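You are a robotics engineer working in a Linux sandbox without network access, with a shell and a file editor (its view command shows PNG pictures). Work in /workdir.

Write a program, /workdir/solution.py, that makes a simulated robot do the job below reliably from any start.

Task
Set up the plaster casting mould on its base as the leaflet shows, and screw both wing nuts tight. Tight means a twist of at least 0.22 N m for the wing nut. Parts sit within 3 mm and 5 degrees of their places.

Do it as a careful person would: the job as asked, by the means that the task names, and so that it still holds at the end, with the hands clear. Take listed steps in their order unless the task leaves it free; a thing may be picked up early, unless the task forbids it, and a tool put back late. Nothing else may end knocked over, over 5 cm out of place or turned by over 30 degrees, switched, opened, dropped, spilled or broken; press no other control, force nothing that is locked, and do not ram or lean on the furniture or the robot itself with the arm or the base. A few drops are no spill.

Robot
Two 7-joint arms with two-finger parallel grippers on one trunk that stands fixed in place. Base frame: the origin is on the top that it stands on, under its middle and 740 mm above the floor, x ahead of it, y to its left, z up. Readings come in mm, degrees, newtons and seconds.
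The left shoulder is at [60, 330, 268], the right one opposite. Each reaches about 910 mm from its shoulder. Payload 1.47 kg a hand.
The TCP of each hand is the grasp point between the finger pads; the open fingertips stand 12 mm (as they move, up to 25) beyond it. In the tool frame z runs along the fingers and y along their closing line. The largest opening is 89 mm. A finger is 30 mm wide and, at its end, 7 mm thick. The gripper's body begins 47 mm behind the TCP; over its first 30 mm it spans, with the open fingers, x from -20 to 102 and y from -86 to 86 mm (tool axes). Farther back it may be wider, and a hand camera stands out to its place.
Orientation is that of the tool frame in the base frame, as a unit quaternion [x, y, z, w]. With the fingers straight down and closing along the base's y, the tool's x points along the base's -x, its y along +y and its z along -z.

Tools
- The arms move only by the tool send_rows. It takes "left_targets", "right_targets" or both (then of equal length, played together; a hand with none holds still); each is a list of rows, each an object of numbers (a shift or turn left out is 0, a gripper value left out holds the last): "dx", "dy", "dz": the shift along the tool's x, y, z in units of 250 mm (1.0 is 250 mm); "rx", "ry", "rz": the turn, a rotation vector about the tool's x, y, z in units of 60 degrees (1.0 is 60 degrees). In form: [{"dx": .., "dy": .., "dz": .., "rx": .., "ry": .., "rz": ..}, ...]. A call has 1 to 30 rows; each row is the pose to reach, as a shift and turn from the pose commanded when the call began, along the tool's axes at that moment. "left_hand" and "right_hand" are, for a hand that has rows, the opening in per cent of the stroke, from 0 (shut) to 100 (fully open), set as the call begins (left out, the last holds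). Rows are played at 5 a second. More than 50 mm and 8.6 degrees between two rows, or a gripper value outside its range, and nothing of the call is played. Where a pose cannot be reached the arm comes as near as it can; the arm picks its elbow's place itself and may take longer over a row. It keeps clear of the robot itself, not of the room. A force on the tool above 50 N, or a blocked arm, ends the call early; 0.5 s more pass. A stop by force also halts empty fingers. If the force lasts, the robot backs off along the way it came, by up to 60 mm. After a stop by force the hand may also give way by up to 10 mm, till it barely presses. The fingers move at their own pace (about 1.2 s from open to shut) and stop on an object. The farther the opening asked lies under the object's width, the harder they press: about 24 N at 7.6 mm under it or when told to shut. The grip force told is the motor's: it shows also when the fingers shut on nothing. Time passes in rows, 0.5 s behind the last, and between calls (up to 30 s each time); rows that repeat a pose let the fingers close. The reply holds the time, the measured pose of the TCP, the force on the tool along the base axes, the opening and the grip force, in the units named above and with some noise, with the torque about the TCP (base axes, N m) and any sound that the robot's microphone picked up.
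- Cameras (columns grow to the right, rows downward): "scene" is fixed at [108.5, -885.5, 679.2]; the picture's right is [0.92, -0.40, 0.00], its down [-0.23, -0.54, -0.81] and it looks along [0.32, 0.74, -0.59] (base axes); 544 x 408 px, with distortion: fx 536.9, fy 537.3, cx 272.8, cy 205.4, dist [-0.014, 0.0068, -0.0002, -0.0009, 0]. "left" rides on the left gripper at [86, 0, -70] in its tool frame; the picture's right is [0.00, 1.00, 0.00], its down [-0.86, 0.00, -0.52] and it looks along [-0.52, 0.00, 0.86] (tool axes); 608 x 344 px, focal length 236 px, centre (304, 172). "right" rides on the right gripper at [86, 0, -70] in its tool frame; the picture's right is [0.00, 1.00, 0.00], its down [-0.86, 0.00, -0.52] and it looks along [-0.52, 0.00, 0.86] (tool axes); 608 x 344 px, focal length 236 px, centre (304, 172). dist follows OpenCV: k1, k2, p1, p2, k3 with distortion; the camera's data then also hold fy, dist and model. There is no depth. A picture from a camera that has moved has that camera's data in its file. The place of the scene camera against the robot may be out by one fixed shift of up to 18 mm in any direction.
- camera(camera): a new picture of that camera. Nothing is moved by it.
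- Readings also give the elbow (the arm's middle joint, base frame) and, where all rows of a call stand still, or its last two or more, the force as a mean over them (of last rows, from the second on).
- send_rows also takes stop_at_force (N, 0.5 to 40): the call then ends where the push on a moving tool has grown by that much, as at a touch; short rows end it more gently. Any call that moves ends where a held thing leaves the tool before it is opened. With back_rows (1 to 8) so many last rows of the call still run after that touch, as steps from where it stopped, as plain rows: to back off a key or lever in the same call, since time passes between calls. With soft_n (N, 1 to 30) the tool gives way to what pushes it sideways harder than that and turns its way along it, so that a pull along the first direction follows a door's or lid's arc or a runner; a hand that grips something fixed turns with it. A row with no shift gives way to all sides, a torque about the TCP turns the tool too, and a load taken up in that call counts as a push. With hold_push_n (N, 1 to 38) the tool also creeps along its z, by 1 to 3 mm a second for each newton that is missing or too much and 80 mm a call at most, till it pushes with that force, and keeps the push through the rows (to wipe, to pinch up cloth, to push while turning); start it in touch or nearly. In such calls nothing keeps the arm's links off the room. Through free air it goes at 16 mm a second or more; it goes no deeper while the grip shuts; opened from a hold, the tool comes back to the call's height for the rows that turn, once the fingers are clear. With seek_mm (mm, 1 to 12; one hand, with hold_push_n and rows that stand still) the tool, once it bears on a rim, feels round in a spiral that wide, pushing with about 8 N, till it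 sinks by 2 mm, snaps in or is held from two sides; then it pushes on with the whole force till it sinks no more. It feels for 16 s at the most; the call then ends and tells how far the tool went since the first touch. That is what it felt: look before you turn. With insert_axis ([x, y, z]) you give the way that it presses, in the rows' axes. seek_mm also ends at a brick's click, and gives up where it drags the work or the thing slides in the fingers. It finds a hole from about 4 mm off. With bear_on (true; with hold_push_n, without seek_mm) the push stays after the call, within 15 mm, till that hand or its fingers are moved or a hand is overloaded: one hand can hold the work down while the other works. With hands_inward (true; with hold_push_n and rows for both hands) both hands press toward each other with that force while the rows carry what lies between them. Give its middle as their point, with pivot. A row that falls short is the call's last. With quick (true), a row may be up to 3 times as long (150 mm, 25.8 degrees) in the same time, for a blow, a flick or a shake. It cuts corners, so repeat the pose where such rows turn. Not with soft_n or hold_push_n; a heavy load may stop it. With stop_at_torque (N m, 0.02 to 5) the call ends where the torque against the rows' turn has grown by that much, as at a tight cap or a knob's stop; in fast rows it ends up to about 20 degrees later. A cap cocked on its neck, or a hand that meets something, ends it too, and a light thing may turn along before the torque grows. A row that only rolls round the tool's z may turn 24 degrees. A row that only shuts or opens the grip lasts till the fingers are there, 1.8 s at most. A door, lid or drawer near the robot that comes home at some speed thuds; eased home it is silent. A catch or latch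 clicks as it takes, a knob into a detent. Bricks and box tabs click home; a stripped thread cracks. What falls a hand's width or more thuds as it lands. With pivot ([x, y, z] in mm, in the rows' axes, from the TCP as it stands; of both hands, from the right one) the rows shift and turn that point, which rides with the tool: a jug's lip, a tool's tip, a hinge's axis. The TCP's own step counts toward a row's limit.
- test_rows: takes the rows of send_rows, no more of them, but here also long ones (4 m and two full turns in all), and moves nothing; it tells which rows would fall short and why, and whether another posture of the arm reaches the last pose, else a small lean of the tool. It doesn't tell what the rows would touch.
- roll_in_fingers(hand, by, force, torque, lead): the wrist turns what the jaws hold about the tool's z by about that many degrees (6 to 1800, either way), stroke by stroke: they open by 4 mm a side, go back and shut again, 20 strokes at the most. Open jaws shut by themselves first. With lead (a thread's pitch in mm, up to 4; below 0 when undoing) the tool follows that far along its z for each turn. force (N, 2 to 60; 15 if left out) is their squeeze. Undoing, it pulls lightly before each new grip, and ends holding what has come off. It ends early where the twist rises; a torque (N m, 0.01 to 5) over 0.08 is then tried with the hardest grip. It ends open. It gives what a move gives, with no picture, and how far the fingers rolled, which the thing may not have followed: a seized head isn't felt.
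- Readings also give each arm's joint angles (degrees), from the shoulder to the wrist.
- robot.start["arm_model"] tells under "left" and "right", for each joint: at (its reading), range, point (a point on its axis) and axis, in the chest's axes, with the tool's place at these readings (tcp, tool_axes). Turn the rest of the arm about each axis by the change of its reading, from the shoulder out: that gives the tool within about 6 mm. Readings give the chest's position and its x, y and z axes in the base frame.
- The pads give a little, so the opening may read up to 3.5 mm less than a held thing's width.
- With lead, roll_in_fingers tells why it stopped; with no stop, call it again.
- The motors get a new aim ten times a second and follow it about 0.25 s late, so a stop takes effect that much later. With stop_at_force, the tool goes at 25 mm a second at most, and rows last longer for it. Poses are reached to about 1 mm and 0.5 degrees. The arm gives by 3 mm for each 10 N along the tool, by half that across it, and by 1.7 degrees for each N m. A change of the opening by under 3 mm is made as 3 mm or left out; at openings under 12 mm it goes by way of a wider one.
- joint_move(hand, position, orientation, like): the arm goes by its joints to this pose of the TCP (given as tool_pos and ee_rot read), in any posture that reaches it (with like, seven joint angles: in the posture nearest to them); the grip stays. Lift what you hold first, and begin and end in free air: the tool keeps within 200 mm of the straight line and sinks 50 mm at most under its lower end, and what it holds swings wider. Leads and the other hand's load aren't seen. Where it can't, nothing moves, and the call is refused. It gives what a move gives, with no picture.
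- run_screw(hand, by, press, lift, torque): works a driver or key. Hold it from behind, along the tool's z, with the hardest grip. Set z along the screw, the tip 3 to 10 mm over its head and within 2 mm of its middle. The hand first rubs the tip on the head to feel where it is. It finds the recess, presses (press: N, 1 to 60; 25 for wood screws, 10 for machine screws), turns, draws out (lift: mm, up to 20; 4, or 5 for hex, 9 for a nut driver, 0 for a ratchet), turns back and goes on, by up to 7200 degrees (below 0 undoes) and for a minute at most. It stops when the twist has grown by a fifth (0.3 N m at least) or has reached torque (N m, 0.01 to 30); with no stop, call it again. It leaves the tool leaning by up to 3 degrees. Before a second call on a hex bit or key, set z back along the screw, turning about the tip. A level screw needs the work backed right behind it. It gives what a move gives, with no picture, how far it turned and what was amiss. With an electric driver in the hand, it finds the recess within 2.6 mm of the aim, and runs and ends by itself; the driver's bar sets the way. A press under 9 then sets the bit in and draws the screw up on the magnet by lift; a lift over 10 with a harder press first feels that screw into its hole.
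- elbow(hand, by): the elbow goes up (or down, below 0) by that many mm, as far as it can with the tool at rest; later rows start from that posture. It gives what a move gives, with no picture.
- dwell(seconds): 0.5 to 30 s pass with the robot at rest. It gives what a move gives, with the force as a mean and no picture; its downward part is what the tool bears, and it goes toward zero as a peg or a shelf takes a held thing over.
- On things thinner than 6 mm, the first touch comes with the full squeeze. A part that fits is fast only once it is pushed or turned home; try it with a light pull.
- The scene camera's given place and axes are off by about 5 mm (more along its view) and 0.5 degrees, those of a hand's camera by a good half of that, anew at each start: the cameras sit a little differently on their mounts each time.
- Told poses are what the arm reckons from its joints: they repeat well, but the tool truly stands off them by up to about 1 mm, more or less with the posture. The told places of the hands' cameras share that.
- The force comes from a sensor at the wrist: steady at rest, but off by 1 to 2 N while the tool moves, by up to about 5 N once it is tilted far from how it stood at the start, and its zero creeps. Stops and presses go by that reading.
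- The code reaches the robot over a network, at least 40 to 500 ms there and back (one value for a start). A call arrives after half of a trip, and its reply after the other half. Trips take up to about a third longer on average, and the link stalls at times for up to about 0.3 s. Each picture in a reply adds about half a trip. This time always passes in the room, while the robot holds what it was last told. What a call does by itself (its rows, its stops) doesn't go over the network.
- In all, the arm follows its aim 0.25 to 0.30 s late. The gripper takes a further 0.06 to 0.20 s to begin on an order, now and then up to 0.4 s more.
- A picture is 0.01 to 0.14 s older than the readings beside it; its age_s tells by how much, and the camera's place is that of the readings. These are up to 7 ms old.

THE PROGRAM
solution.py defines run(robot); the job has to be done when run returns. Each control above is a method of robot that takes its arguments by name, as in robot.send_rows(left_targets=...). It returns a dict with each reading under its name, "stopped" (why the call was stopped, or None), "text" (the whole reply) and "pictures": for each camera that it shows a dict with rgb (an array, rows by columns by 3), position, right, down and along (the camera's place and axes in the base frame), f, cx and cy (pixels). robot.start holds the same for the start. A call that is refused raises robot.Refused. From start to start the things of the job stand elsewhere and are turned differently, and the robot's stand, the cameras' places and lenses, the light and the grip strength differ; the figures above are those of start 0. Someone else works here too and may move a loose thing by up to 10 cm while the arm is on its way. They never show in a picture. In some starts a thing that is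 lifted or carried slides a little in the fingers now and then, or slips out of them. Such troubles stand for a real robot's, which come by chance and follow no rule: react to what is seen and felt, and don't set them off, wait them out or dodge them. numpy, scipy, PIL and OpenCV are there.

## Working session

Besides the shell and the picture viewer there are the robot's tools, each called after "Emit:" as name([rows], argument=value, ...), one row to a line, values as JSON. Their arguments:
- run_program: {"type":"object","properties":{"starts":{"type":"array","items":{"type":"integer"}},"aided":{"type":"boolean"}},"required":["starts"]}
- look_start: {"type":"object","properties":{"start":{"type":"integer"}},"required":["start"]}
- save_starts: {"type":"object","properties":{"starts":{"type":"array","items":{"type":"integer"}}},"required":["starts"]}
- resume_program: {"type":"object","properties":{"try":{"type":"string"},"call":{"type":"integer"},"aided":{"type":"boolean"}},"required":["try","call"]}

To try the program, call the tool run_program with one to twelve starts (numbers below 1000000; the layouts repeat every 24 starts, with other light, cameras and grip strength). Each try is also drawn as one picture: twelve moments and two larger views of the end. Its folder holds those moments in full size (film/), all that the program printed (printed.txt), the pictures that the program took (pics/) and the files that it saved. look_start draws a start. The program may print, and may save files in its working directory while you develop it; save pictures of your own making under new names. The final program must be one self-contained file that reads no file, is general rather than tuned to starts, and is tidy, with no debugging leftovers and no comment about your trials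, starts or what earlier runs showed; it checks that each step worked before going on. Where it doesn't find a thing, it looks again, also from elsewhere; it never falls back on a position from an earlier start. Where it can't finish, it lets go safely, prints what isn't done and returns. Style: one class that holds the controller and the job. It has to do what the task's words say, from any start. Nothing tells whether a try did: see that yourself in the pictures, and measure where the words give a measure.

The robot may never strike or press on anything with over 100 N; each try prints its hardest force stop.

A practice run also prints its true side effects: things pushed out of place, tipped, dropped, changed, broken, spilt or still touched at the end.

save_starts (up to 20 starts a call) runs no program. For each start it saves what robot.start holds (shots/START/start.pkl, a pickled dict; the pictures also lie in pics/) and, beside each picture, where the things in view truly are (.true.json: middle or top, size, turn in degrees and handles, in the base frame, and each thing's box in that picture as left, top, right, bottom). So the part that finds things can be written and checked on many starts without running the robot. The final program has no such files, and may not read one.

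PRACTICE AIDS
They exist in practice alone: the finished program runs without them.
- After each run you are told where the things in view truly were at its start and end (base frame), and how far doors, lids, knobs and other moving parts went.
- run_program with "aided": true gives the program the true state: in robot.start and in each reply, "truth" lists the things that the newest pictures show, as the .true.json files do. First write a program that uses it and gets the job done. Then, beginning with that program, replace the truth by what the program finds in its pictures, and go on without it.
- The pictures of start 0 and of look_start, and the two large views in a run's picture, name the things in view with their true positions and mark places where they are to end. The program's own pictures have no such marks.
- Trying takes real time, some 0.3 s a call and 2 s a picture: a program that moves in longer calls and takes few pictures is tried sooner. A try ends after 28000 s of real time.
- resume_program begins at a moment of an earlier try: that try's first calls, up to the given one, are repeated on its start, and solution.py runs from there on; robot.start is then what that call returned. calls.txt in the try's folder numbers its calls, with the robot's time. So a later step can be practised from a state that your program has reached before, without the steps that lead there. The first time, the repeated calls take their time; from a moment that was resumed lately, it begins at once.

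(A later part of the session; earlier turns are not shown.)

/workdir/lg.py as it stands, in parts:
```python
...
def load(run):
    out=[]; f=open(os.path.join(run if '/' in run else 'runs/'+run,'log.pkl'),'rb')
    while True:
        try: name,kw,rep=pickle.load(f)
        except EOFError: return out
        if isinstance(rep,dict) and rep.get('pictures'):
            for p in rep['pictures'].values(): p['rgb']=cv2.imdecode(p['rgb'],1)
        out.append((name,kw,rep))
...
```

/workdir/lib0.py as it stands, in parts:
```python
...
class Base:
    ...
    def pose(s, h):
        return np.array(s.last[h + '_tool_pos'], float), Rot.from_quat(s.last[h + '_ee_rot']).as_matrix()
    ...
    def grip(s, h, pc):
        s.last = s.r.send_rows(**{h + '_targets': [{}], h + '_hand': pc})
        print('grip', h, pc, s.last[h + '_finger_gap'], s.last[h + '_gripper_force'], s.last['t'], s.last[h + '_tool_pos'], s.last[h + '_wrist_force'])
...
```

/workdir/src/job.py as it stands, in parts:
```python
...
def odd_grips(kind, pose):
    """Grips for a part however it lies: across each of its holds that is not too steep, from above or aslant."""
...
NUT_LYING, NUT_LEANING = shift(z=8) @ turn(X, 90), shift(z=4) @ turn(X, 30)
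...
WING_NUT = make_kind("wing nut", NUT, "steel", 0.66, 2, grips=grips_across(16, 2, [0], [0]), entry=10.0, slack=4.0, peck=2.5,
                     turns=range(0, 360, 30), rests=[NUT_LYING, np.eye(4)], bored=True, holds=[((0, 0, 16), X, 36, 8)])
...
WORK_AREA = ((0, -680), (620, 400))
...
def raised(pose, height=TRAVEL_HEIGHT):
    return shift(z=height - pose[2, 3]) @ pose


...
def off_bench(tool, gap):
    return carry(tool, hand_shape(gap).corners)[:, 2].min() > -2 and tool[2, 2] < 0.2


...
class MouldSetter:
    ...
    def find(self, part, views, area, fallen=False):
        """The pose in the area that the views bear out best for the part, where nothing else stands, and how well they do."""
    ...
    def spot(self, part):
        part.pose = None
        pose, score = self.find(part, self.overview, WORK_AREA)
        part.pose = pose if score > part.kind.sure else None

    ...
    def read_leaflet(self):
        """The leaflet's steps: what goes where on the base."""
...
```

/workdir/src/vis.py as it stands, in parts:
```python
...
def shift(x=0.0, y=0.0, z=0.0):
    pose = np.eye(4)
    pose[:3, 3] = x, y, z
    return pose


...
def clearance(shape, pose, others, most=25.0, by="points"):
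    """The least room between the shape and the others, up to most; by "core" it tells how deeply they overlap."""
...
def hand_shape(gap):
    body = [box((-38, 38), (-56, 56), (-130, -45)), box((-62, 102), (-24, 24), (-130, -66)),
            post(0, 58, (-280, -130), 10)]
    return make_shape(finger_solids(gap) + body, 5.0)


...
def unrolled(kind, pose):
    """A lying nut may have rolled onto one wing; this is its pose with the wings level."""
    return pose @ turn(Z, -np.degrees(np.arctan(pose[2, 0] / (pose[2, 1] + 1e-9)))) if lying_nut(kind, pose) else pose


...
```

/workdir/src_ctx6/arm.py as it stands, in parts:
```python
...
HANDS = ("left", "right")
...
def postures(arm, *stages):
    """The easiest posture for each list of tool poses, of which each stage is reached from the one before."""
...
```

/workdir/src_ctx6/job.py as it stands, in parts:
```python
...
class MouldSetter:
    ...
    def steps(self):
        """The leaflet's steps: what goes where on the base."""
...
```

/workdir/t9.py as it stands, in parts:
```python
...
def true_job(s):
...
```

```bash
cd /workdir && sed -n 330,640p src/vis.py; cat src/arm.py src/dev.py src/main.py; cat build.py
```

```text
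    """How well the colours on both sides suit an edge; steep faces mirror their surroundings, so they tell nothing."""
    return np.where(top, (0.2 + 0.8 * inner) * (1 - 0.4 * outer * outline), 0.8)


def match(view, colour, edges, poses, band):
    """For each pose, how well the picture shows these edges to within band, from 0 to 1."""
    points, across, outline, top, weight = edges
    sides = [project(view, (points + offset * across) @ poses[:, :3, :3].transpose(0, 2, 1) + poses[:, None, :3, 3])
             for offset in (-band, band)]
    inner, outer = (sample(view.rgb, side) for side in sides)
    contrast = np.clip(length(inner - outer) / (0.12 * length(inner + outer) + 4), 0, 1)
    inner, outer = (sample(colour_map(view, colour), side) for side in sides)
    good = colour_fit(inner, outer, outline, top) * np.maximum(contrast, inner - outer)
    return np.where(in_picture(view, sides[0], 0), good, 0.3) @ weight / len(weight)


def edge_offsets(view, colour, pixels, normals, outline, top, reach):
    """How many pixels along its normal each edge truly lies, and how sure that is. With no outline they are dark seams."""
    steps = np.arange(-reach - 2.0, reach + 2.01, 0.5)
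    line = pixels[:, None] + steps[:, None] * normals[:, None]
    tangent = normals[:, None, ::-1] * (0.8, -0.8)
    light, likely = (sum(sample(image, line + k * tangent) for k in (-1, 0, 1)) / 3
                     for image in (view.light, colour_map(view, colour)))
    inner, outer, both = likely[:, :-8], likely[:, 8:], np.array([light ** (1 / GAMMA), light])
    if outline is None:
        slope, fits = length(both[:, :, :-6] + both[:, :, 6:]) - 2 * length(both[:, :, 3:-3]), inner * outer
    else:
        slope, fits = length(both[:, :, 4:-2] - both[:, :, 2:-4]), colour_fit(inner, outer, outline[:, None], top[:, None])
    before, peak, after = slope[..., :-2], slope[..., 1:-1], slope[..., 2:]
    merit = (peak[1] >= before[1]) & (peak[1] > after[1]) & (peak[0] > 2.0)
    merit = merit * fits * peak[0] / (abs(peak[0]) + 10) * np.exp(-0.7 * (steps[4:-4] / reach) ** 2)
    best = np.arange(len(pixels)), merit.argmax(1)
    curve = np.minimum((before - 2 * peak + after)[1][best], -1e-6)
    return steps[4:-4][best[1]] + np.clip(0.25 * (before - after)[1][best] / curve, -0.5, 0.5), merit[best]


def edge_equations(view, colour, edges, pose, reach):
    """Pixel errors of the edges, their weights, and how a nudge of the part or of the camera changes them."""
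    points, across, outline, top, weight = edges
    if len(points) < 5:
        return np.zeros(0), np.zeros(0), np.zeros(0), np.zeros((0, 6)), np.zeros((0, 6))
    local = carry(inverse(view.pose) @ pose, points)
    plane = across @ (view.pose[:3, :3].T @ pose[:3, :3]).T
    normals = unit(plane[:, :2])
    errors, sure = edge_offsets(view, colour, project(view, carry(pose, points)), normals, outline, top, reach)
    by_point = np.c_[normals, -(normals * local[:, :2]).sum(1) / local[:, 2]] * view.focal[0] / local[:, 2:]
    in_part = by_point @ view.pose[:3, :3].T @ pose[:3, :3]
    by_part = np.c_[in_part, np.radians(np.cross(points, in_part))]
    by_camera = -np.c_[by_point, np.radians(np.cross(local, by_point))]
    sure = sure / (1 + (errors / (0.35 * reach)) ** 2) ** 2
    return errors, weight * sure, weight * np.sqrt(sure), by_part, by_camera


def all_equations(views, kind, pose, blockers, reach):
    equations = []
    for view in views:
        equations.append(edge_equations(view, kind.colour, edges_in_view(view, kind.shape, pose, blockers), pose, reach))
        if kind.shape is BASE:
            seams = SEAMS[unblocked(view, carry(pose, SEAMS), blockers)]
            across = unit(np.cross(Y, seams - carry(inverse(pose), view.pose[:3, 3])))
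            equations.append(edge_equations(view, kind.colour, (seams, across, None, None, 1.0), pose, reach))
    return map(np.concatenate, zip(*equations))


def refine(views, kind, pose, frame, spread, blockers=(), reaches=(3, 3, 2, 1.5, 1.5)):
    """Fits the pose to the pictures' edges; spread tells how far it may well shift along and turn about the frame's axes.

    Also tells how sharply the pictures then show the edges in their places, from 0 to 1."""
    relative = inverse(pose) @ frame
    axes, total = relative[:3, :3], np.zeros(6)
    freedom = np.block([[axes, np.radians(np.cross(relative[:3, 3], axes.T).T)], [0 * axes, axes]]) * spread
    for reach in reaches:
        errors, weights, sharp, by_part, _ = all_equations(views, kind, pose, blockers, reach)
        slopes = by_part @ freedom
        step = np.linalg.solve(slopes.T @ (slopes * weights[:, None]) + np.eye(6), slopes.T @ (errors * weights) - total)
        total += step
        pose = pose @ nudge(freedom @ step)
    return pose, sharp.sum() / (len(sharp) + 10)


def finger_equations(view, reach):
    """The same equations for the outline of the open fingers' ends, whose place on the tool is known."""
    edges = visible_edges(FINGER_ENDS, carry(inverse(view.tool), view.pose[:3, 3]), np.zeros(3), 0.8)
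    chosen = edges[2] & (edges[0][:, 2] > fingertip(FULL_GAP) - np.where(edges[0][:, 0] > 0, 10, 27))
    *fit, by_part, by_camera = edge_equations(view, "bench", [values[chosen] for values in edges], view.tool, reach)
    return *fit, 0 * by_part, by_camera


def calibrate(views, misfit, reaches, base=None):
    """Fits how one camera truly sits against its told pose to its views of the open fingers and, if given, of the base.

    Also tells how sharply the views then show the edges in their places."""
    likely = np.array([10, 10, 1, 0.01, 0.01, 10, 3, 3, 3, 0.3, 0.3, 0.3])
    total = np.r_[np.zeros(6), step_of(misfit)] / likely
    for reach in reaches:
        for view in views:
            view.pose = view.told @ nudge((total * likely)[6:])
        equations = [finger_equations(view, reach) for view in views]
        if base:
            pose = base.pose @ nudge((total * likely)[:6])
            equations.append(all_equations(views, base.kind, pose, [(STUDS, pose)], reach))
        errors, weights, sharp, by_part, by_camera = map(np.concatenate, zip(*equations))
        slopes = np.c_[by_part, by_camera] * likely
        total += np.linalg.solve(slopes.T @ (slopes * weights[:, None]) + np.eye(12), slopes.T @ (errors * weights) - total)
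    return nudge((total * likely)[6:]), sharp.mean()


def grid(*ranges):
    return np.stack(np.meshgrid(*ranges, indexing="ij"), -1).reshape(-1, len(ranges))


def plan_map(views, colour, height, corner, size):
    """How well the views agree on the colour over a level plane, in cells of MAP_CELL from the corner on."""
    total, count = np.zeros(size[::-1], np.float32), np.zeros(size[::-1], np.float32)
    for view in views:
        lens = np.array([[view.focal[0], 0, view.centre[0], 0], [0, view.focal[1], view.centre[1], 0], [0, 0, 1, 0]])
        cells = np.array([[MAP_CELL, 0, corner[0]], [0, MAP_CELL, corner[1]], [0, 0, height], [0, 0, 1]])
        seen, likely = (cv2.warpPerspective(image, lens @ inverse(view.pose) @ cells, tuple(size),
                                            flags=cv2.INTER_LINEAR | cv2.WARP_INVERSE_MAP)
                        for image in (view.clear, view.clear * colour_map(view, colour)))
        total, count = total + likely, count + seen
    return total / (count + 0.05)


def template_cells(radius):
    """The places in the plan of a square template's cells."""
    half = int(radius / MAP_CELL)
    return grid(*[np.arange(-half, half + 1.0) * MAP_CELL] * 2)[:, ::-1].reshape(2 * half + 1, -1, 2)


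def best_fits(plan, template, yaws, area, most, apart):
    """The level poses in the area at which the template fits best; plan(corner, size) gives the map."""
    half = len(template) // 2
    size = (np.subtract(area[1], area[0]) / MAP_CELL).astype(int) + 2 * half + 1
    likely = plan(np.array(area[0]) - half * MAP_CELL, size)
    score, best_yaw = np.full(size[::-1] - 2 * half, -1.0), np.zeros(size[::-1] - 2 * half)
    for yaw in yaws:
        turned = cv2.warpAffine(np.float32(template), cv2.getRotationMatrix2D((half, half), -yaw, 1), template.shape)
        fit = cv2.matchTemplate(likely, turned, cv2.TM_CCORR)
        best_yaw[fit > score], score = yaw, np.maximum(fit, score)
    poses = []
    while len(poses) < most and score.max() > 0.15:
        row, column = np.unravel_index(score.argmax(), score.shape)
        poses.append(shift(*np.add(area[0], (column * MAP_CELL, row * MAP_CELL))) @ turn(Z, best_yaw[row, column]))
        cv2.circle(score, (int(column), int(row)), int(apart / MAP_CELL), -1.0, -1)
    return poses


def propose(views, kind, rest, area, most):
    """The likeliest poses of a part that lies in the area as rest does, anywhere and turned any way."""
    rest = shift(*-carry(rest, kind.shape.middle)[:2]) @ rest
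    corners = carry(rest, kind.shape.corners)
    cells = template_cells(length(corners[:, :2]).max() + 12)
    heights = np.linspace(corners[:, 2].min() + 1, corners[:, 2].max() - 1.7, 5)
    cuts = [depth_in(kind.shape, carry(inverse(rest), np.insert(cells.reshape(-1, 2), 2, height, 1))) for height in heights]
    best = np.argmax([(cut > -0.3).sum() * (100 + height) for cut, height in zip(cuts, heights)])
    cut = cuts[best].reshape(len(cells), -1)
    inside, around = cut > -0.3, (cut < -1.5) & (cut > -9)
    symmetric = depth_in(kind.shape, carry(inverse(rest) @ turn(Z, 180), corners)).min() > -1
    yaws = np.linspace(0, 360, 2 * int(np.clip(0.65 * len(cells), 15, 60)), endpoint=False)
    places = best_fits(partial(plan_map, views, kind.top_colour, heights[best]), inside / inside.sum() - around / around.sum(),
                       yaws[:len(yaws) // 2] if symmetric else yaws, area, most, 20)
    return [place @ turn(Z, flip) @ rest for place in places for flip in ((0,) if symmetric else (0, 180))]


def find_leaflets(views):
    """The leaflets lean back from a straight foot, white against the bench, at the far side of the work."""
    def plan(corner, size):
        return plan_map(views, "white", 0, corner, size) - plan_map(views, "bench", 0, corner, size)
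    x, y = template_cells(214).transpose(2, 0, 1)
    strip = (abs(x) < 13) & (abs(y) < 210)
    return best_fits(plan, strip * (np.sign(x) + 0.5) / strip.sum() / 2, range(-20, 21, 2), ((380, -560), (680, 640)), 2, 400)


def judge(views, kind, poses, blockers=()):
    """How well the views bear out that the part is there, from 0 to 1, for poses that lie near the first."""
    scores, weights = [np.zeros(len(poses))], [2.0]
    for view in views:
        edges = edges_in_view(view, kind.shape, poses[0], blockers)
        if len(edges[0]) >= 10:
            band = 1.5 * length(carry(poses[0], edges[0]) - view.pose[:3, 3]).mean() / view.focal[0]
            scores.append(match(view, kind.colour, edges, np.asarray(poses), band))
            weights.append(min(len(edges[0]), 60) / band)
    return np.average(scores, 0, weights)


def locate(views, kind, pose, frame, ranges, spread, blockers=(), starts=3):
    """The sharpest fit, begun from the likeliest of the nudges that the six ranges span in the frame's axes."""
    steps = grid(*ranges)
    nudges = np.tile(np.eye(4), (len(steps), 1, 1))
    nudges[:, :3, 3], nudges[:, :3, :3] = steps[:, :3], Rotation.from_rotvec(steps[:, 3:], degrees=True).as_matrix()
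    poses = frame @ nudges @ inverse(frame) @ pose
    scale = np.repeat([1, min(kind.shape.radius / 60, 1)], 3)
    steps = steps * scale
    scores, fits = judge(views, kind, [pose, *poses], blockers)[1:] - 0.002 * length(steps), []
    while len(fits) < starts and scores.max() > -1:
        best = scores.argmax()
        fit, sharp = refine(views, kind, poses[best], frame, spread, blockers)
        change = step_of(inverse(frame) @ fit @ inverse(pose) @ frame) * scale
        fits.append((fit, sharp - 0.004 * length(change)))
        scores[length(steps - steps[best]) < 3] = -1
    return max(fits, key=lambda fit: fit[1])


def known_depth(view, things):
    """For every second pixel, how far ahead the nearest of the things lies."""
    rows, columns = view.clear[::2, ::2].shape
    rays = np.c_[(2 * grid(range(rows), range(columns))[:, ::-1] - view.centre) / view.focal, np.ones(rows * columns)]
    depth = np.full(len(rays), 1e4, np.float32)
    for shape, pose in things:
        eye, targets = carry(inverse(pose), view.pose[:3, 3]), carry(inverse(pose) @ view.pose, rays)
        near = length(np.cross(unit(targets - eye), shape.middle - eye)) < shape.radius
        depth[near] = np.minimum(depth[near], cast(shape, eye, targets[near])[0])
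    return depth.reshape(rows, columns)


def hunt(views, kind, area, others, alike, most=5):
    """The poses, tilted any way, in which the part best covers its colour in all views; alike are things of that colour."""
    layers = []
    for view in views:
        explained = cv2.resize(np.float32(known_depth(view, alike) < 1e4), view.clear.shape[::-1])
        likely = colour_map(view, kind.colour)
        inner = np.clip(2 * cv2.GaussianBlur(likely, (0, 0), 2.5) - 1, 0, 1)
        likely = cv2.dilate(likely, np.ones((3, 3))) * (1 - 0.3 * inner) * (1 - 0.45 * cv2.dilate(explained, np.ones((5, 5))))
        layers.append((view, cv2.GaussianBlur(likely, (0, 0), 0.7), known_depth(view, [*others, *view.blockers])))

    def cover(points):
        total, count = 0.0, 0.0
        for view, likely, depth in layers:
            pixels = project(view, points)
            seen = in_picture(view, pixels) & ((points - view.pose[:3, 3]) @ view.pose[:3, 2] < sample(depth, pixels / 2) + 1.5)
            total, count = total + seen * sample(likely, pixels), count + seen
        return ((total + 0.2) / (count + 1) * np.clip(1.5 + points[..., 2] / 4, 0, 1)).mean(1)

    random, shape = np.random.default_rng(0), kind.shape
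    outline = (shape.points - shape.middle)[random.permutation(len(shape.points))[:60]]
    places = random.uniform((*area[0], 0), (*area[1], 95), (30000, 10, 3))
    scores = np.concatenate([cover(block[:, None]) for block in places.transpose(1, 0, 2)])
    places = places.transpose(1, 0, 2).reshape(-1, 3)[np.argsort(-scores)[:3000]]
    turns, scores = Rotation.random(len(places), random), np.zeros(len(places))
    for step in np.geomspace(shape.radius / 3, 0.5, 70):
        size = step * random.uniform(0, 1, (len(places), 1))
        new_places = places + size * random.normal(size=places.shape)
        new_turns = turns * Rotation.from_rotvec(size * random.normal(size=places.shape) / outline.std(0) / 3)
        new_scores = cover(outline @ new_turns.as_matrix().transpose(0, 2, 1) + new_places[:, None])
        both = np.r_[scores, new_scores]
        kept = np.arange(len(scores)) + len(scores) * (new_scores > scores)
        kept = kept[np.argsort(-both[kept])[:int(0.96 * len(kept)) + 10]]
        places, turns, scores = np.r_[places, new_places][kept], Rotation.concatenate([turns, new_turns])[kept], both[kept]
    poses = []
    for place, rotation in zip(places, turns):
        pose = nudge(np.r_[place, rotation.as_rotvec(degrees=True)]) @ shift(*-shape.middle)
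        points = carry(pose, shape.core)
        if len(poses) < most and all((depth_in(shape, carry(inverse(other), points)) > 0).mean() < 0.75 for other in poses):
            poses.append(pose)
    return poses


def locate_fallen(views, kind, pose, blockers):
    """The pose that fits the views best, near the given one or near one of its half turns."""
    middle = shift(*kind.shape.middle)
    poses = [pose @ middle @ turn(axis, 180) @ inverse(middle) for axis in (0 * X, X, Y, Z)]
    fits = [refine(views, kind, pose, pose @ middle, (5, 5, 5, 10, 10, 10), blockers, (5, 4, 3, 2, 1.5))[0] for pose in poses]
    return max(fits, key=lambda fit: judge(views, kind, [fit], blockers)[0])


def span(most, step):
    return np.arange(-most, most + step / 2, step)


def level_frame(kind, pose):
    return shift(*carry(pose, kind.shape.middle)) @ turn(Z, heading(pose))


def lying_nut(kind, pose):
    return kind.shape is NUT and pose[2, 2] < 0.6 and abs(pose[2, 0]) < 0.5


def unrolled(kind, pose):
    """A lying nut may have rolled onto one wing; this is its pose with the wings level."""
    return pose @ turn(Z, -np.degrees(np.arctan(pose[2, 0] / (pose[2, 1] + 1e-9)))) if lying_nut(kind, pose) else pose


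def leeway(kind, pose):
    """How far a resting part may well be from where it is thought to be, along and about its level axes."""
    return 10, 10, 0.1, 0.05, 10 if lying_nut(kind, pose) else 0.05, 10


def locate_resting(views, kind, pose, blockers):
    """The pose near the given one that fits the views best, for a part that rests on something level."""
    ranges = span(12, 1), span(3, 1), [0], [0], [0], span(3, 1) * 60 / kind.shape.radius
    if lying_nut(kind, pose):
        ranges = span(4, 1), span(4, 1), [0], [0], span(20, 10), span(12, 4)
    return locate(views, kind, unrolled(kind, pose), level_frame(kind, pose), ranges, leeway(kind, pose), blockers)[0]


def locate_held(view, kind, pose, width):
    """The pose of a part between the fingers; it is taken to have slid down only where the picture clearly says so."""
    kind = Record(colour=kind.colour, shape=SQUEEZED_MOULD if kind.shape is MOULD else kind.shape)
    pads = view.tool @ shift(z=fingertip(width) - 8)
    pose, sharp = locate([view], kind, pose, pads, (span(2, 0.5), span(1.5, 0.3), [0], [0], [0], span(1, 0.5)),
                         (2, 1, 0.3, 0.05, 0.2, 0.5), starts=1)
    slid, sharper = locate([view], kind, pose, pads, (span(12, 0.8), [0], np.arange(-2, 13, 2), [0], span(18, 2), [0]),
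                           (10, 1, 10, 0.05, 10, 0.5), starts=5)
    return slid if sharper > sharp + 0.03 and carry(slid, kind.shape.middle)[2] < carry(pose, kind.shape.middle)[2] + 0.3 else pose


# ---------------------------------------------------------------- the arms

HANDS = ("left", "right")
DOWN = turn(Y, 180)
POSTURE_SEEDS = ((0, 0, 70), (40, 0, 70), (-40, 0, 70), (0, 100, 40), (0, -100, 40))


def make_arm(start, hand):
    model = start["arm_model"][hand]
    chest, tool = shift(*start["chest position"]), shift(*model["tcp"])
    chest[:3, :3], tool[:3, :3] = np.transpose(start["chest axes"]), np.transpose(model["tool_axes"])
    return Record(points=carry(chest, model["point"]), axes=unit(np.array(model["axis"]) @ chest[:3, :3].T),
                  at=np.array(model["at"]), limits=np.array(model["range"]), tool=chest @ tool)


def chain(arm, angles):
    """For each row of joint angles: a point on each joint's axis, the axes, and the tool's pose."""
    pose, points, axes = np.tile(np.eye(4), (len(angles), 1, 1)), [], []
    for point, axis, change in zip(arm.points, arm.axes, (angles - arm.at).T):
        points.append(pose[:, :3, :3] @ point + pose[:, :3, 3])
        axes.append(pose[:, :3, :3] @ axis)
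        pose[:, :3, :3] = pose[:, :3, :3] @ Rotation.from_rotvec(np.outer(np.radians(change), axis)).as_matrix()
        pose[:, :3, 3] = points[-1] - pose[:, :3, :3] @ point
    return np.stack(points, 1), np.stack(axes, 1), pose @ arm.tool


def solve_joints(arm, tools, angles):
    """Joint angles for the tool poses, with the third joint kept as it is, and how strained each posture is."""
    for _ in range(22):
        points, axes, reached = chain(arm, angles)
        twist = Rotation.from_matrix(tools[:, :3, :3] @ reached[:, :3, :3].transpose(0, 2, 1)).as_rotvec()
        miss = np.c_[(tools - reached)[:, :3, 3] / 300, twist]
        slopes = np.concatenate([np.cross(axes, reached[:, None, :3, 3] - points) / 300, axes], 2)
        slopes[:, 2] = 0
        step = (slopes @ np.linalg.solve(slopes.transpose(0, 2, 1) @ slopes + 0.002 * np.eye(6), miss[..., None]))[..., 0]
        angles = angles + np.degrees(step) * 0.5 / np.maximum(abs(step).max(1, keepdims=True), 0.5)
    angles = wrap(angles + [0, 0, 0, -90, 0, 0, 0]) + [0, 0, 0, 90, 0, 0, 0]
    spare = np.c_[arm.limits[:, 1] - angles, angles - arm.limits[:, 0], (angles[:, 3] - 40) / 2, abs(angles[:, 5]) - 6]
    spare[:, 3] += 7 - abs(angles[:, 2]) / 10  # the arm folds this much further by swinging its elbow aside
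    strain = (np.clip(1 - spare / 14, 0, None) ** 2).sum(1) * 5 + abs(angles[:, 2]) / 20 + abs(angles[:, 4]) / 200
    strain += angles[:, 5] < 0
    return angles, np.where((length(miss) < 0.01) & (spare.min(1) > 2.5), strain, np.inf)


def postures(arm, *stages):
    """The easiest posture for each list of tool poses, of which each stage is reached from the one before."""
    stages = [np.repeat(tools, len(POSTURE_SEEDS), 0) for tools in stages]
    wrists = stages[0][:, :3, 3] - 220 * stages[0][:, :3, 2] - arm.points[0]
    angles = np.tile([0.0, 0, 0, 110, 0, 0, 0], (len(wrists), 1))
    angles[:, [2, 4, 5]] = np.tile(POSTURE_SEEDS, (len(wrists) // len(POSTURE_SEEDS), 1))
    angles[:, 0] = np.degrees(np.arctan2(wrists[:, 1], wrists[:, 0])) * np.sign(arm.axes[0, 2]) - 0.7 * angles[:, 2]
    _, axes, reached = chain(arm, angles)
    sine = (np.cross(reached[:, :3, 1], stages[0][:, :3, 1]) * axes[:, 6]).sum(1)
    angles[:, 6] = np.degrees(np.arctan2(sine, (reached[:, :3, 1] * stages[0][:, :3, 1]).sum(1)))
    total = 0.0
    for number, tools in enumerate(stages):
        solved, strain = solve_joints(arm, tools, angles)
        total = total + strain + np.where((number > 0) & (abs(solved - angles).max(1) > 60), np.inf, 0)
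        angles = solved
    best = total.reshape(-1, len(POSTURE_SEEDS)).argmin(1) + np.arange(0, len(total), len(POSTURE_SEEDS))
    return angles[best], total[best]


# ================= development hooks
import pickle as _pk, time as _time, sys as _sys
np.set_printoptions(precision=2, suppress=True, linewidth=200)
class Tap:
    """records every call and reply"""
    def __init__(s, robot):
        s.r = robot; s.start = robot.start; s.Refused = robot.Refused; s.f = open('log.pkl', 'wb'); s.n = 0; s.truth = robot.start.get('truth')
        s.dump(('start', {}, robot.start))
    def dump(s, rec):
        name, kw, rep = rec
        if isinstance(rep, dict) and rep.get('pictures'):
            rep = dict(rep, pictures={c: dict(p, rgb=cv2.imencode('.png', p['rgb'])[1]) for c, p in rep['pictures'].items()})
        _pk.dump((name, kw, rep), s.f); s.f.flush()
    def __getattr__(s, name):
        def call(**kw):
            try: rep = getattr(s.r, name)(**kw)
            except s.Refused as e:
                print('   REFUSED', name, e); s.dump((name, kw, str(e))); raise
            if name != 'test_rows': s.n += 1
            s.dump((name, kw, rep))
            if name == 'camera': s.truth = rep.get('truth')
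            odd = [l for l in rep['text'].split('\n') if not l.startswith(('left_', 'right_', 'chest', 't:', 'left joints', 'right joints'))
                   and 'stops so far' not in l and 'changed by as much' not in l and 'grew by the amount' not in l] if name != 'camera' else []
            if odd: print('   #%d t=%s' % (s.n, rep.get('t')), name, [o[:230] for o in odd])
            return rep
        return call
def _ps(T): return np.r_[T[:3,3],heading(T)].round(1)
class Dev(MouldSetter):
    def note(s, what, *a):
        n='#%d'%s.robot.n
        if what=='find':
            part,poses,scores=a
            o=np.argsort(scores)[::-1][:3]
            s.lastfind='%s %s'%(part.kind.name,np.array(scores)[o])
            if _sys._getframe(2).f_code.co_name!='follow' or not len(o) or max(scores)<part.kind.sure:
                print(n,'find',part.kind.name,'; '.join('%s tilt%.0f %.2f'%(_ps(poses[i]),np.degrees(np.arccos(np.clip(poses[i][2,2],-1,1))),scores[i]) for i in o[:1]),np.array(scores)[o[1:]])
        elif what=='held':
            load,view=a
            print(n,'held',step_of(inverse(view.tool)@load.part.pose@inverse(load.held)).round(1))
        elif what=='follow': print(n,'   follow',_ps(a[0].pose),'%.2f'%a[1],s.lastfind)
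        elif what in('peck','firm','wiggle'): print(n,what,'short %.1f'%a[1],s.reading[a[0].hand+'_wrist_force'])
        elif what=='confirm': print(n,'CONFIRM',a[0].kind.name,step_of(a[1]).round(1),'q%.2f'%a[2],'t',s.reading['t'])
        elif what=='twist': print(n,'twist',a[1])
        else: print(n,what,_ps(s.tool(a[0])),s.reading[a[0]+'_wrist_force'],s.reading[a[0]+'_wrist_torque'],s.gap(a[0]))
    def take(s,way):
        print('TAKE',way.part.kind.name,way.hand,'grip',step_of(way.grip.pose@DOWN).round(),'gap',way.gap,'cost %.1f'%way.cost)
        return MouldSetter.take(s,way)
def run(robot):
    t0=_time.time()
    job = Dev(Tap(robot))
    out=_sys.stdout; _sys.stdout=open('log.txt','w',buffering=1)
    try: job.do_job()
    except Exception:
        import traceback; traceback.print_exc(file=_sys.stdout); print('CRASH',file=out)
    _sys.stdout=out
    print('END t',job.reading['t'],'real',round(_time.time()-t0),'cpu',round(_time.process_time()),'setbacks',open('log.txt').read().count('Setback'))
import sys
parts=['vis','arm','job']+sys.argv[1:]
open('solution.py','w').write(''.join(open(f'src/{p}.py').read() for p in parts))
```

```bash
cd /workdir && cat lg.py | head -130; cat t9.py; cat sh.sh; cat tr.py
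```

```text
import pickle,time,json,glob,sys,os
exec(open('src/vis.py').read()+open('src/arm.py').read()+open('src/job.py').read())
np.set_printoptions(precision=2,suppress=True,linewidth=200)
def load(run):
    out=[]; f=open(os.path.join(run if '/' in run else 'runs/'+run,'log.pkl'),'rb')
    while True:
        try: name,kw,rep=pickle.load(f)
        except EOFError: return out
        if isinstance(rep,dict) and rep.get('pictures'):
            for p in rep['pictures'].values(): p['rgb']=cv2.imdecode(p['rgb'],1)
        out.append((name,kw,rep))
class Fake:
    class Refused(Exception): pass
    def __init__(s,log): s.log=log; s.i=1; s.start=log[0][2]; s.n=0; s.truth=s.start.get('truth')
    def __getattr__(s,name):
        def call(**kw):
            n,k,rep=s.log[s.i]; s.i+=1; s.n+=1
            assert n==name,(n,name,s.i)
            if isinstance(rep,str): raise s.Refused(rep)
            if name=='camera': s.truth=rep.get('truth')
            return rep
        return call
def views_of(log,misfit=None):
    job=MouldSetter(Fake(log)); out=[]; last=log[0][2]
    for i,(n,kw,rep) in enumerate(log):
        if n=='camera':
            h=kw['camera']
            if h not in job.bench: job.bench[h]=bench_colour([rep['pictures'][h],log[0][2]['pictures'][h]])
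            v=make_view(rep['pictures'][h],job.bench[h],job.camera[h],(misfit or job.misfit)[h],last[h+'_finger_gap']); v.hand=h; v.truth=rep.get('truth'); v.i=i; v.n=sum(not isinstance(r[2],str) for r in log[1:i+1]); out.append(v)
        elif isinstance(rep,dict) and 'left_finger_gap' in rep: last=rep
    return job,out
def draw(view,items=(),scale=3,crop=True,pad=20,gamma=1.2,size=None,blockers=()):
    im=np.clip(255*(view.rgb[...,::-1]/255)**(1/gamma),0,255).astype(np.uint8)
    P=[]
    for shape,pose in items:
        p,a,o,*_=edges_in_view(view,shape,pose,blockers)
        P.append((project(view,carry(pose,p)),o))
    lo=np.array([0,0]);hi=np.array(im.shape[1::-1])
    if crop and P:
        allp=np.vstack([p for p,o in P])
        if len(allp): lo=np.maximum(allp.min(0)-pad,0).astype(int); hi=np.minimum(allp.max(0)+pad,hi).astype(int)
    if size: scale=min(size[0]/(hi-lo)[0],size[1]/(hi-lo)[1])
    im=cv2.resize(im[lo[1]:hi[1],lo[0]:hi[0]],None,fx=scale,fy=scale,interpolation=cv2.INTER_CUBIC)
    for p,o in P:
        for q,k in zip(p,o):
            c=((q-lo+0.5)*scale-0.5); cv2.circle(im,(int(round(c[0])),int(round(c[1]))),1 if scale>2 else 0,(255,255,0) if k else (255,0,255),-1)
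    if size:
        out=np.zeros((size[1],size[0],3),np.uint8); h,w=min(im.shape[0],size[1]),min(im.shape[1],size[0]); out[:h,:w]=im[:h,:w]; im=out
    return im
def tile(ims,cols,out='v/a.png',labels=None):
    ims=[i.copy() for i in ims]
    if labels:
        for i,l in zip(ims,labels): cv2.putText(i,str(l),(3,12),0,0.42,(0,255,255),1)
    while len(ims)%cols: ims.append(ims[0]*0)
    cv2.imwrite(out,np.vstack([np.hstack(ims[i:i+cols]) for i in range(0,len(ims),cols)]))
def ps(T): return np.r_[T[:3,3],heading(T)]

TNAME={'mould base':'base','pink bead mould':'pink','blue dentil mould':'blue','long board':'long','end board':'end','clamp block':'clamp','wing nut':'nut','mould leaflet':'leaflet'}
def true_pose(t):
    n=TNAME.get(t['name']); c=t['centre']; z=t['foot_top_z'][0]
    T=shift(c[0],c[1],z)@turn(Z,t['yaw'])
    if n=='clamp': T=T@shift(-16)
    if n=='nut' and t['tilt']>80: T=T@shift(0,10,8)@turn(X,90)
    return n,T
def all_truth(V):
    d={}
    for v in V:
        for t in v.truth or []: d[(t['name'],tuple(t['centre']))]=t
    return [true_pose(t) for t in d.values() if t['name'] in TNAME]

def calib(job,V,verbose=False):
    for h in HANDS:
        job.adjust(h,[v for v in V[:6] if v.hand==h],[shift(*guess) for guess in grid(*[span(4, 4)] * 3)], (7, 5, 3, 2, 2))
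    if verbose: print(*[step_of(job.misfit[h]).round(1) for h in HANDS])
    for v in V: v.pose=v.told@job.misfit[v.hand]
    p=locate_resting(V[:6],FOOT,propose(V[:6],FOOT,np.eye(4),((0,-680),(620,400)),1)[0],())
    for h in HANDS:
        job.adjust(h,[v for v in V[:12] if v.hand==h],[job.misfit[h]],(4, 3, 2, 2, 1.5, 1.5, 1.5),Record(kind=FOOT,pose=p))
    for v in V: v.pose=v.told@job.misfit[v.hand]
    return {h:p for h in HANDS}

def fat(d): return Record(**dict(d,maps={},tones=[np.float32(t) for t in d['tones']],rgb=np.float32(d['rgb']),light=np.float32(d['rgb'])**GAMMA,clear=np.float32(d['clear'])))
KN={k.name:k for k in KINDS}
def dataset(which,pat='*'):
    for f in sorted(glob.glob('data/%s.pkl'%pat)):
        for row in pickle.load(open(f,'rb'))[which]:
            yield tuple(fat(x) if isinstance(x,dict) and 'rgb' in x else KN[x] if i==1 else x for i,x in enumerate(row))

def staged(run):
    """a job after take_stock, cached"""
    log=load(run); job,V=views_of(log); job.overview=V[:6]; f='data/stock_%s.pk'%os.path.basename(run)
    if not os.path.exists(f):
        calib(job,V)
        job.fixtures=[(LEAFLET,p) for p in find_leaflets(V[:6])]
        job.base.pose=job.find(job.base,V[:6],WORK_AREA)
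        for part in job.parts: part.pose=job.find(part,V[:6],WORK_AREA)
        pickle.dump((job.misfit,[p for s,p in job.fixtures],job.base.pose,[p.pose for p in job.parts]),open(f,'wb'))
    job.misfit,leaf,job.base.pose,P=pickle.load(open(f,'rb'))
    for v in V: v.pose=v.told@job.misfit[v.hand]
    for p,q in zip(job.parts,P): p.pose=q
    job.fixtures=[(LEAFLET,p) for p in leaf]+[(RACK, raised(p.pose, 0)) for p in job.parts if p.kind in (LONG, END) and p.pose is not None]
    return job,V
from lg import *
def true_job(s):
    r=[r for r in glob.glob('runs/01[45]_*') if int(r.split('start')[1])%24==s]
    if r: return staged(r[0])[0]
    job,V=staged('014_start0'); T={}
    for f in glob.glob('shots/%d/pics/*.true.json'%s):
        d=json.load(open(f)); d=d if isinstance(d,list) else d.get('things',d)
        for t in d: T[(t['name'],tuple(t['centre']))]=t
    P=[true_pose(t) for t in T.values() if t['name'] in TNAME]
    K={'pink':PINK,'blue':BLUE,'long':LONG,'end':END,'clamp':BLOCK,'nut':WING_NUT}
    job.parts=[Record(kind=K[n],pose=p,seat=None) for n,p in P if n in K]
    job.base.pose=[p for n,p in P if n=='base'][0]
    y=np.mean([p[1,3] for n,p in P if n=='long'])
    job.fixtures=[(LEAFLET,shift(527,y))]+[(RACK, raised(p.pose, 0)) for p in job.parts if p.kind in (LONG, END)]
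    return job
for s in map(int,sys.argv[1:]):
    job=true_job(s); job.parts=[p for p in job.parts if p.pose is not None]; t0=time.time(); print(s,end=': ')
    for act,kind,seat in job.steps():
        goals=variants(kind,job.base.pose@seat); sweep=SWEEP*(kind is WING_NUT)
        loose=[p for p in job.parts if p.kind is kind and p.seat is None]
        if not loose: continue
        ways=[w for p in loose if p.pose[2,2]>.7 for w in job.ways(p,[p.pose],goals,kind.grips,sweep)]
        def show(w): 
            g=w.grip.pose if kind is not WING_NUT else NUT_LYING@w.grip.pose
            print('%s%s x%.0f t%.0f c%.0f'%(kind.name[0],w.hand[0].upper(),g[0,3]+fingertip(w.grip.width)*g[0,2],np.degrees(np.arccos(-g[2,2])),w.cost),end=' | '); return True
        if ways:
            w=min(ways,key=lambda w:w.cost); part=w.part; show(w)
        else:
            part=loose[0]; print('~',end='')
            job.take=show
            job.set_down=lambda l: print('z%.0f'%l[0][2,3],end=' ')
            try: job.relay(part,goals,sweep)
            except RuntimeError as e: print('FAIL',e,end=' ')
        part.seat=seat; part.pose=job.base.pose@seat
    print('%.0fs'%(time.time()-t0))
#!/bin/bash
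# compact log
grep -v -E "follow|^#[0-9]+ find|^  File|^    |Traceback" runs/$1/log.txt | grep -v -E "held \[( *-?0\.[0-9 ]?)+\]" | sed -E 's/ +/ /g; s/\[-?[0-9.]+, -?[0-9.]+, -?[0-9.]+\]$//; s/ grip \[/ [/; s/ t [0-9.]+$//' | cut -c1-150 | awk '{ if ($0 ~ /^TAKE/) printf "\n%s", $0; else printf " | %s", $0 } END {print ""}' | sed -E 's/ short//g; s/CONFIRM [a-z ]+/OK/g' | cut -c1-${2:-700}
from lg import *
def trace(run,a,b,hand,j=False):
    n=0
    for name,kw,rep in load(run)[1:]:
        if isinstance(rep,str): continue
        n+=1
        if a<=n<=b:
            if name=='camera': print(n,'cam',[(t['name'][:6],t['centre'],t['yaw'],t['tilt']) for t in rep.get('truth') or [] if 'nut' in t['name'] or 'base' in t['name']])
            else:
                R=Rotation.from_quat(rep[hand+'_ee_rot']).as_matrix(); rows=kw.get(hand+'_targets')
                r=(np.array(list(rows[-1].values()))*np.repeat([250,60],3)).round(1) if rows else ''
                print(n,name[:5],r,rep[hand+'_tool_pos'],'yaw %.1f tilt %.1f'%(heading(R),np.degrees(np.arccos(-R[2,2]))),rep[hand+'_finger_gap'],rep[hand+'_wrist_force'],rep[hand+'_wrist_torque'][2],(rep['stopped'] or '')[:40],np.round(rep[hand+'_joint angles']) if j else '')
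if __name__=='__main__': trace(sys.argv[1],int(sys.argv[2]),int(sys.argv[3]),sys.argv[4],len(sys.argv)>5)
```

```bash
cd /workdir && python - <<'E'
import re
s=open('lg.py').read()
s=s.replace("""        job.base.pose=job.find(job.base,V[:6],WORK_AREA)
        for part in job.parts: part.pose=job.find(part,V[:6],WORK_AREA)""","""        job.spot(job.base)
        for part in job.parts: job.spot(part)""")
open('lg.py','w').write(s)
s=open('t9.py').read()
s=s.replace("job.steps()","job.read_leaflet()").replace("Record(kind=K[n],pose=p,seat=None)","Record(kind=K[n],pose=p,seat=None,lost=None)")
s=s.replace("for s in map(int,sys.argv[1:]):","for s in map(int,sys.argv[1:] if __name__=='__main__' else ()):")
s=s.replace("""g=w.grip.pose if kind is not WING_NUT else NUT_LYING@w.grip.pose""","""g=w.grip.pose if kind is not WING_NUT else w.part.pose@w.grip.pose; g=g if kind is not WING_NUT else shift(*-w.part.pose[:3,3])@g""")
open('t9.py','w').write(s)
E
time python t9.py 12 8 14 0 5 2>&1 | tail -20
```

```text
12: bR x0 t0 c5 | pL x0 t0 c13 | lL x0 t0 c6 | lL x0 t0 c6 | lL x0 t0 c5 | eR x29 t0 c10 | eR x29 t0 c10 | cR x6 t0 c6 | cR x6 t0 c7 | ~wL x5 t0 c8 | z4 ~wL x13 t0 c5 | z4 9s
8: bR x0 t0 c5 | pR x0 t0 c14 | lR x0 t0 c7 | lR x0 t20 c12 | lR x0 t0 c5 | eR x29 t0 c10 | eR x29 t0 c10 | cR x6 t0 c6 | cR x6 t0 c6 | ~wL x-11 t0 c6 | z4 ~wR x-13 t2 c5 | z4 8s
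14: bL x0 t0 c5 | pL x0 t0 c12 | lR x0 t0 c6 | lR x0 t0 c8 | lR x0 t0 c5 | eR x29 t0 c10 | eR x-29 t0 c10 | cR x6 t0 c6 | cR x6 t0 c6 | ~FAIL no grip on the wing nut is within reach ~wL x5 t1 c5 | z4 7s
0: bL x0 t0 c8 | pR x0 t0 c12 | lR x0 t0 c6 | lR x0 t0 c7 | lR x0 t0 c5 | eR x29 t0 c10 | eR x29 t0 c10 | cR x6 t0 c6 | cR x6 t0 c6 | ~wR x15 t1 c5 | z4 ~wR x15 t1 c9 | z8 8s
5: bL x0 t0 c6 | pL x0 t0 c13 | lL x0 t0 c6 | lR x0 t20 c11 | lR x0 t0 c5 | eR x29 t0 c10 | cR x6 t0 c8 | cR x6 t0 c6 | ~wR x-8 t4 c7 | z4 ~wR x12 t0 c8 | z8 7s
real	0m41.552s
user	0m41.533s
sys	0m0.200s
```

```bash
cd /workdir && ls shots/14/pics runs | head -80; python - <<'E'
import json,glob
for f in sorted(glob.glob('shots/14/pics/*.true.json')):
    d=json.load(open(f)); d=d if isinstance(d,list) else d.get('things',d)
    for t in d:
        if 'nut' in t['name']: print(f,t)
E
```

```text
runs:
002_start1
004_start1
005_start2
006_start2
007_start2
008_start12
009_start12
010_start12
011_start12
012_start12
013_start12
014_start0
014_start15
014_start17
014_start8
015_start25
015_start27
015_start29
015_start30
015_start34
015_start38
015_start42
015_start43
015_start44
015_start46
016_start12
017_start1
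017_start12
017_start5
017_start8
018_start1
019_start12
020_start1
021_start5
022_start5
023_start5
024_start46
025_start1
025_start12
025_start5
025_start8
026_start12
026_start8
027_start100
027_start101
027_start102
027_start103
027_start105
027_start106
027_start107
027_start109

shots/14/pics:
000_left.json
000_left.png
000_left.true.json
000_right.json
000_right.png
000_right.true.json
000_scene.json
000_scene.png
000_scene.true.json
shots/14/pics/000_left.true.json {'name': 'wing nut', 'centre': [90.0, -243.0, 8.0], 'size': [36.0, 16.0, 20.0], 'yaw': 97.0, 'tilt': 90, 'foot_top_z': [0.0, 16.0]}
shots/14/pics/000_left.true.json {'name': 'wing nut', 'centre': [411.0, -47.0, 8.0], 'size': [36.0, 16.0, 20.0], 'yaw': 162.0, 'tilt': 90, 'foot_top_z': [0.0, 16.0], 'box': [289, 126, 302, 144]}
shots/14/pics/000_right.true.json {'name': 'wing nut', 'centre': [90.0, -243.0, 8.0], 'size': [36.0, 16.0, 20.0], 'yaw': 97.0, 'tilt': 90, 'foot_top_z': [0.0, 16.0]}
shots/14/pics/000_right.true.json {'name': 'wing nut', 'centre': [411.0, -47.0, 8.0], 'size': [36.0, 16.0, 20.0], 'yaw': 162.0, 'tilt': 90, 'foot_top_z': [0.0, 16.0], 'box': [576, 78, 604, 103]}
shots/14/pics/000_scene.true.json {'name': 'wing nut', 'centre': [90.0, -243.0, 8.0], 'size': [36.0, 16.0, 20.0], 'yaw': 97.0, 'tilt': 90, 'foot_top_z': [0.0, 16.0], 'box': [310, 248, 323, 259]}
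shots/14/pics/000_scene.true.json {'name': 'wing nut', 'centre': [411.0, -47.0, 8.0], 'size': [36.0, 16.0, 20.0], 'yaw': 162.0, 'tilt': 90, 'foot_top_z': [0.0, 16.0], 'box': [153, 232, 164, 243]}
```

View /workdir/shots/14/pics/000_scene.png

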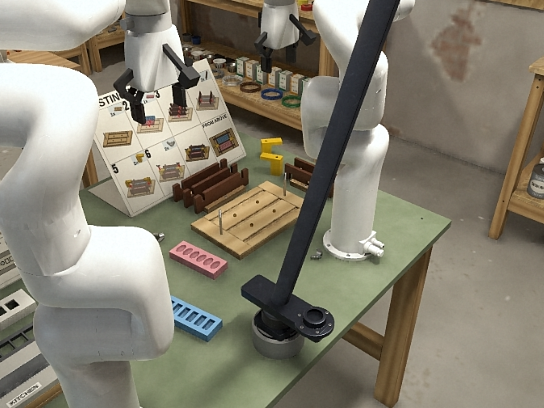

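```bash
cd /workdir && cat > t43.py <<'E'
from t9 import *
job=true_job(14)
nut=[p for p in job.parts if p.kind is WING_NUT and p.pose is not None and p.pose[0,3]<150][0]
print(nut.pose.round(2))
src=unrolled(WING_NUT,nut.pose)
for g in odd_grips(WING_NUT,src):
    T=src@g.pose
    if g.cost>12: continue
    row=[g.name[-3:], T[:3,2].round(2), 'off',off_bench(T,g.width+7)]
    for h in HANDS:
        a,c=postures(job.arms[h],T[None],raised(T)[None]); a0,c0=postures(job.arms[h],T[None])
        row+=[h,c0.round(1),c.round(1),[round(clearance(hand_shape(g.width+m),T,job.body[h]),1) for m in (22,13,7)]]
    print(*row)
E
python t43.py | cut -c1-200 | head -50
```

```text
[[  -0.11   -0.      0.99   79.13]
 [   0.99    0.03    0.11 -244.9 ]
 [  -0.03    1.     -0.      8.07]
 [   0.      0.      0.      1.  ]]
(np.float64(-0.0), 0, 0) [ 0. -0. -1.] off True left [0.] [0.] [np.float64(-21.3), np.float64(-21.3), np.float64(-21.3)] right [inf] [inf] [np.float64(-15.2), np.float64(-15.2), np.float64(-15.2)]
(np.float64(-0.0), 0, 180) [ 0. -0. -1.] off True left [0.] [0.] [np.float64(-21.3), np.float64(-21.3), np.float64(-21.3)] right [inf] [inf] [np.float64(-15.2), np.float64(-15.2), np.float64(-15.2)]
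(np.float64(-7.5), 15, 0) [-0.26 -0.03 -0.97] off True left [0.1] [0.2] [np.float64(-32.2), np.float64(-32.2), np.float64(-32.2)] right [inf] [inf] [np.float64(-8.0), np.float64(-8.0), np.float64(-8.0
(np.float64(-7.5), 15, 180) [-0.26 -0.03 -0.97] off True left [0.1] [0.2] [np.float64(-32.2), np.float64(-32.2), np.float64(-32.2)] right [inf] [inf] [np.float64(-8.0), np.float64(-8.0), np.float64(-8
(np.float64(7.5), -15, 0) [ 0.26  0.03 -0.97] off True left [0.1] [0.2] [np.float64(-14.4), np.float64(-14.4), np.float64(-14.4)] right [inf] [inf] [np.float64(-24.2), np.float64(-24.2), np.float64(-2
(np.float64(7.5), -15, 180) [ 0.26  0.03 -0.97] off True left [0.1] [0.2] [np.float64(-14.4), np.float64(-14.4), np.float64(-14.4)] right [inf] [inf] [np.float64(-24.2), np.float64(-24.2), np.float64(
(np.float64(-12.0), 30, 0) [-0.5  -0.06 -0.87] off True left [0.2] [0.3] [np.float64(-28.9), np.float64(-28.9), np.float64(-28.9)] right [2.5] [2.6] [np.float64(-5.9), np.float64(-5.9), np.float64(-5.
(np.float64(-12.0), 30, 180) [-0.5  -0.06 -0.87] off True left [0.2] [0.3] [np.float64(-28.9), np.float64(-28.9), np.float64(-28.9)] right [2.4] [2.4] [np.float64(-5.9), np.float64(-5.9), np.float64(-
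(np.float64(12.0), -30, 0) [ 0.5   0.06 -0.87] off True left [0.2] [0.3] [np.float64(-29.9), np.float64(-29.9), np.float64(-29.9)] right [inf] [inf] [np.float64(-25.1), np.float64(-25.1), np.float64(-
(np.float64(12.0), -30, 180) [ 0.5   0.06 -0.87] off True left [0.2] [0.3] [np.float64(-29.9), np.float64(-29.9), np.float64(-29.9)] right [inf] [inf] [np.float64(-25.1), np.float64(-25.1), np.float64
(np.float64(-12.0), 45, 180) [-0.7  -0.08 -0.71] off True left [0.2] [0.5] [np.float64(-23.2), np.float64(-23.2), np.float64(-23.2)] right [0.1] [0.2] [np.float64(-0.1), np.float64(-0.0), np.float64(2
(np.float64(12.0), -45, 0) [ 0.7   0.08 -0.71] off True left [0.2] [0.4] [np.float64(-46.9), np.float64(-46.9), np.float64(-46.9)] right [inf] [inf] [np.float64(-21.1), np.float64(-21.1), np.float64(-
(np.float64(-0.0), 0, 0) [ 0. -0. -1.] off True left [0.] [0.] [np.float64(-21.3), np.float64(-21.3), np.float64(-21.3)] right [inf] [inf] [np.float64(-15.2), np.float64(-15.2), np.float64(-15.2)]
(np.float64(-0.0), 0, 180) [ 0. -0. -1.] off True left [0.] [0.] [np.float64(-21.3), np.float64(-21.3), np.float64(-21.3)] right [inf] [inf] [np.float64(-15.2), np.float64(-15.2), np.float64(-15.2)]
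(np.float64(-7.5), 15, 0) [-0.26 -0.03 -0.97] off True left [0.1] [0.2] [np.float64(-32.3), np.float64(-32.3), np.float64(-32.3)] right [inf] [inf] [np.float64(-8.9), np.float64(-8.9), np.float64(-8.9
(np.float64(-7.5), 15, 180) [-0.26 -0.03 -0.97] off True left [0.1] [0.2] [np.float64(-32.3), np.float64(-32.3), np.float64(-32.3)] right [inf] [inf] [np.float64(-8.9), np.float64(-8.9), np.float64(-8
(np.float64(7.5), -15, 0) [ 0.26  0.03 -0.97] off True left [0.1] [0.2] [np.float64(-14.4), np.float64(-14.4), np.float64(-14.4)] right [inf] [inf] [np.float64(-24.3), np.float64(-24.3), np.float64(-2
(np.float64(7.5), -15, 180) [ 0.26  0.03 -0.97] off True left [0.1] [0.2] [np.float64(-14.4), np.float64(-14.4), np.float64(-14.4)] right [inf] [inf] [np.float64(-24.3), np.float64(-24.3), np.float64(
```

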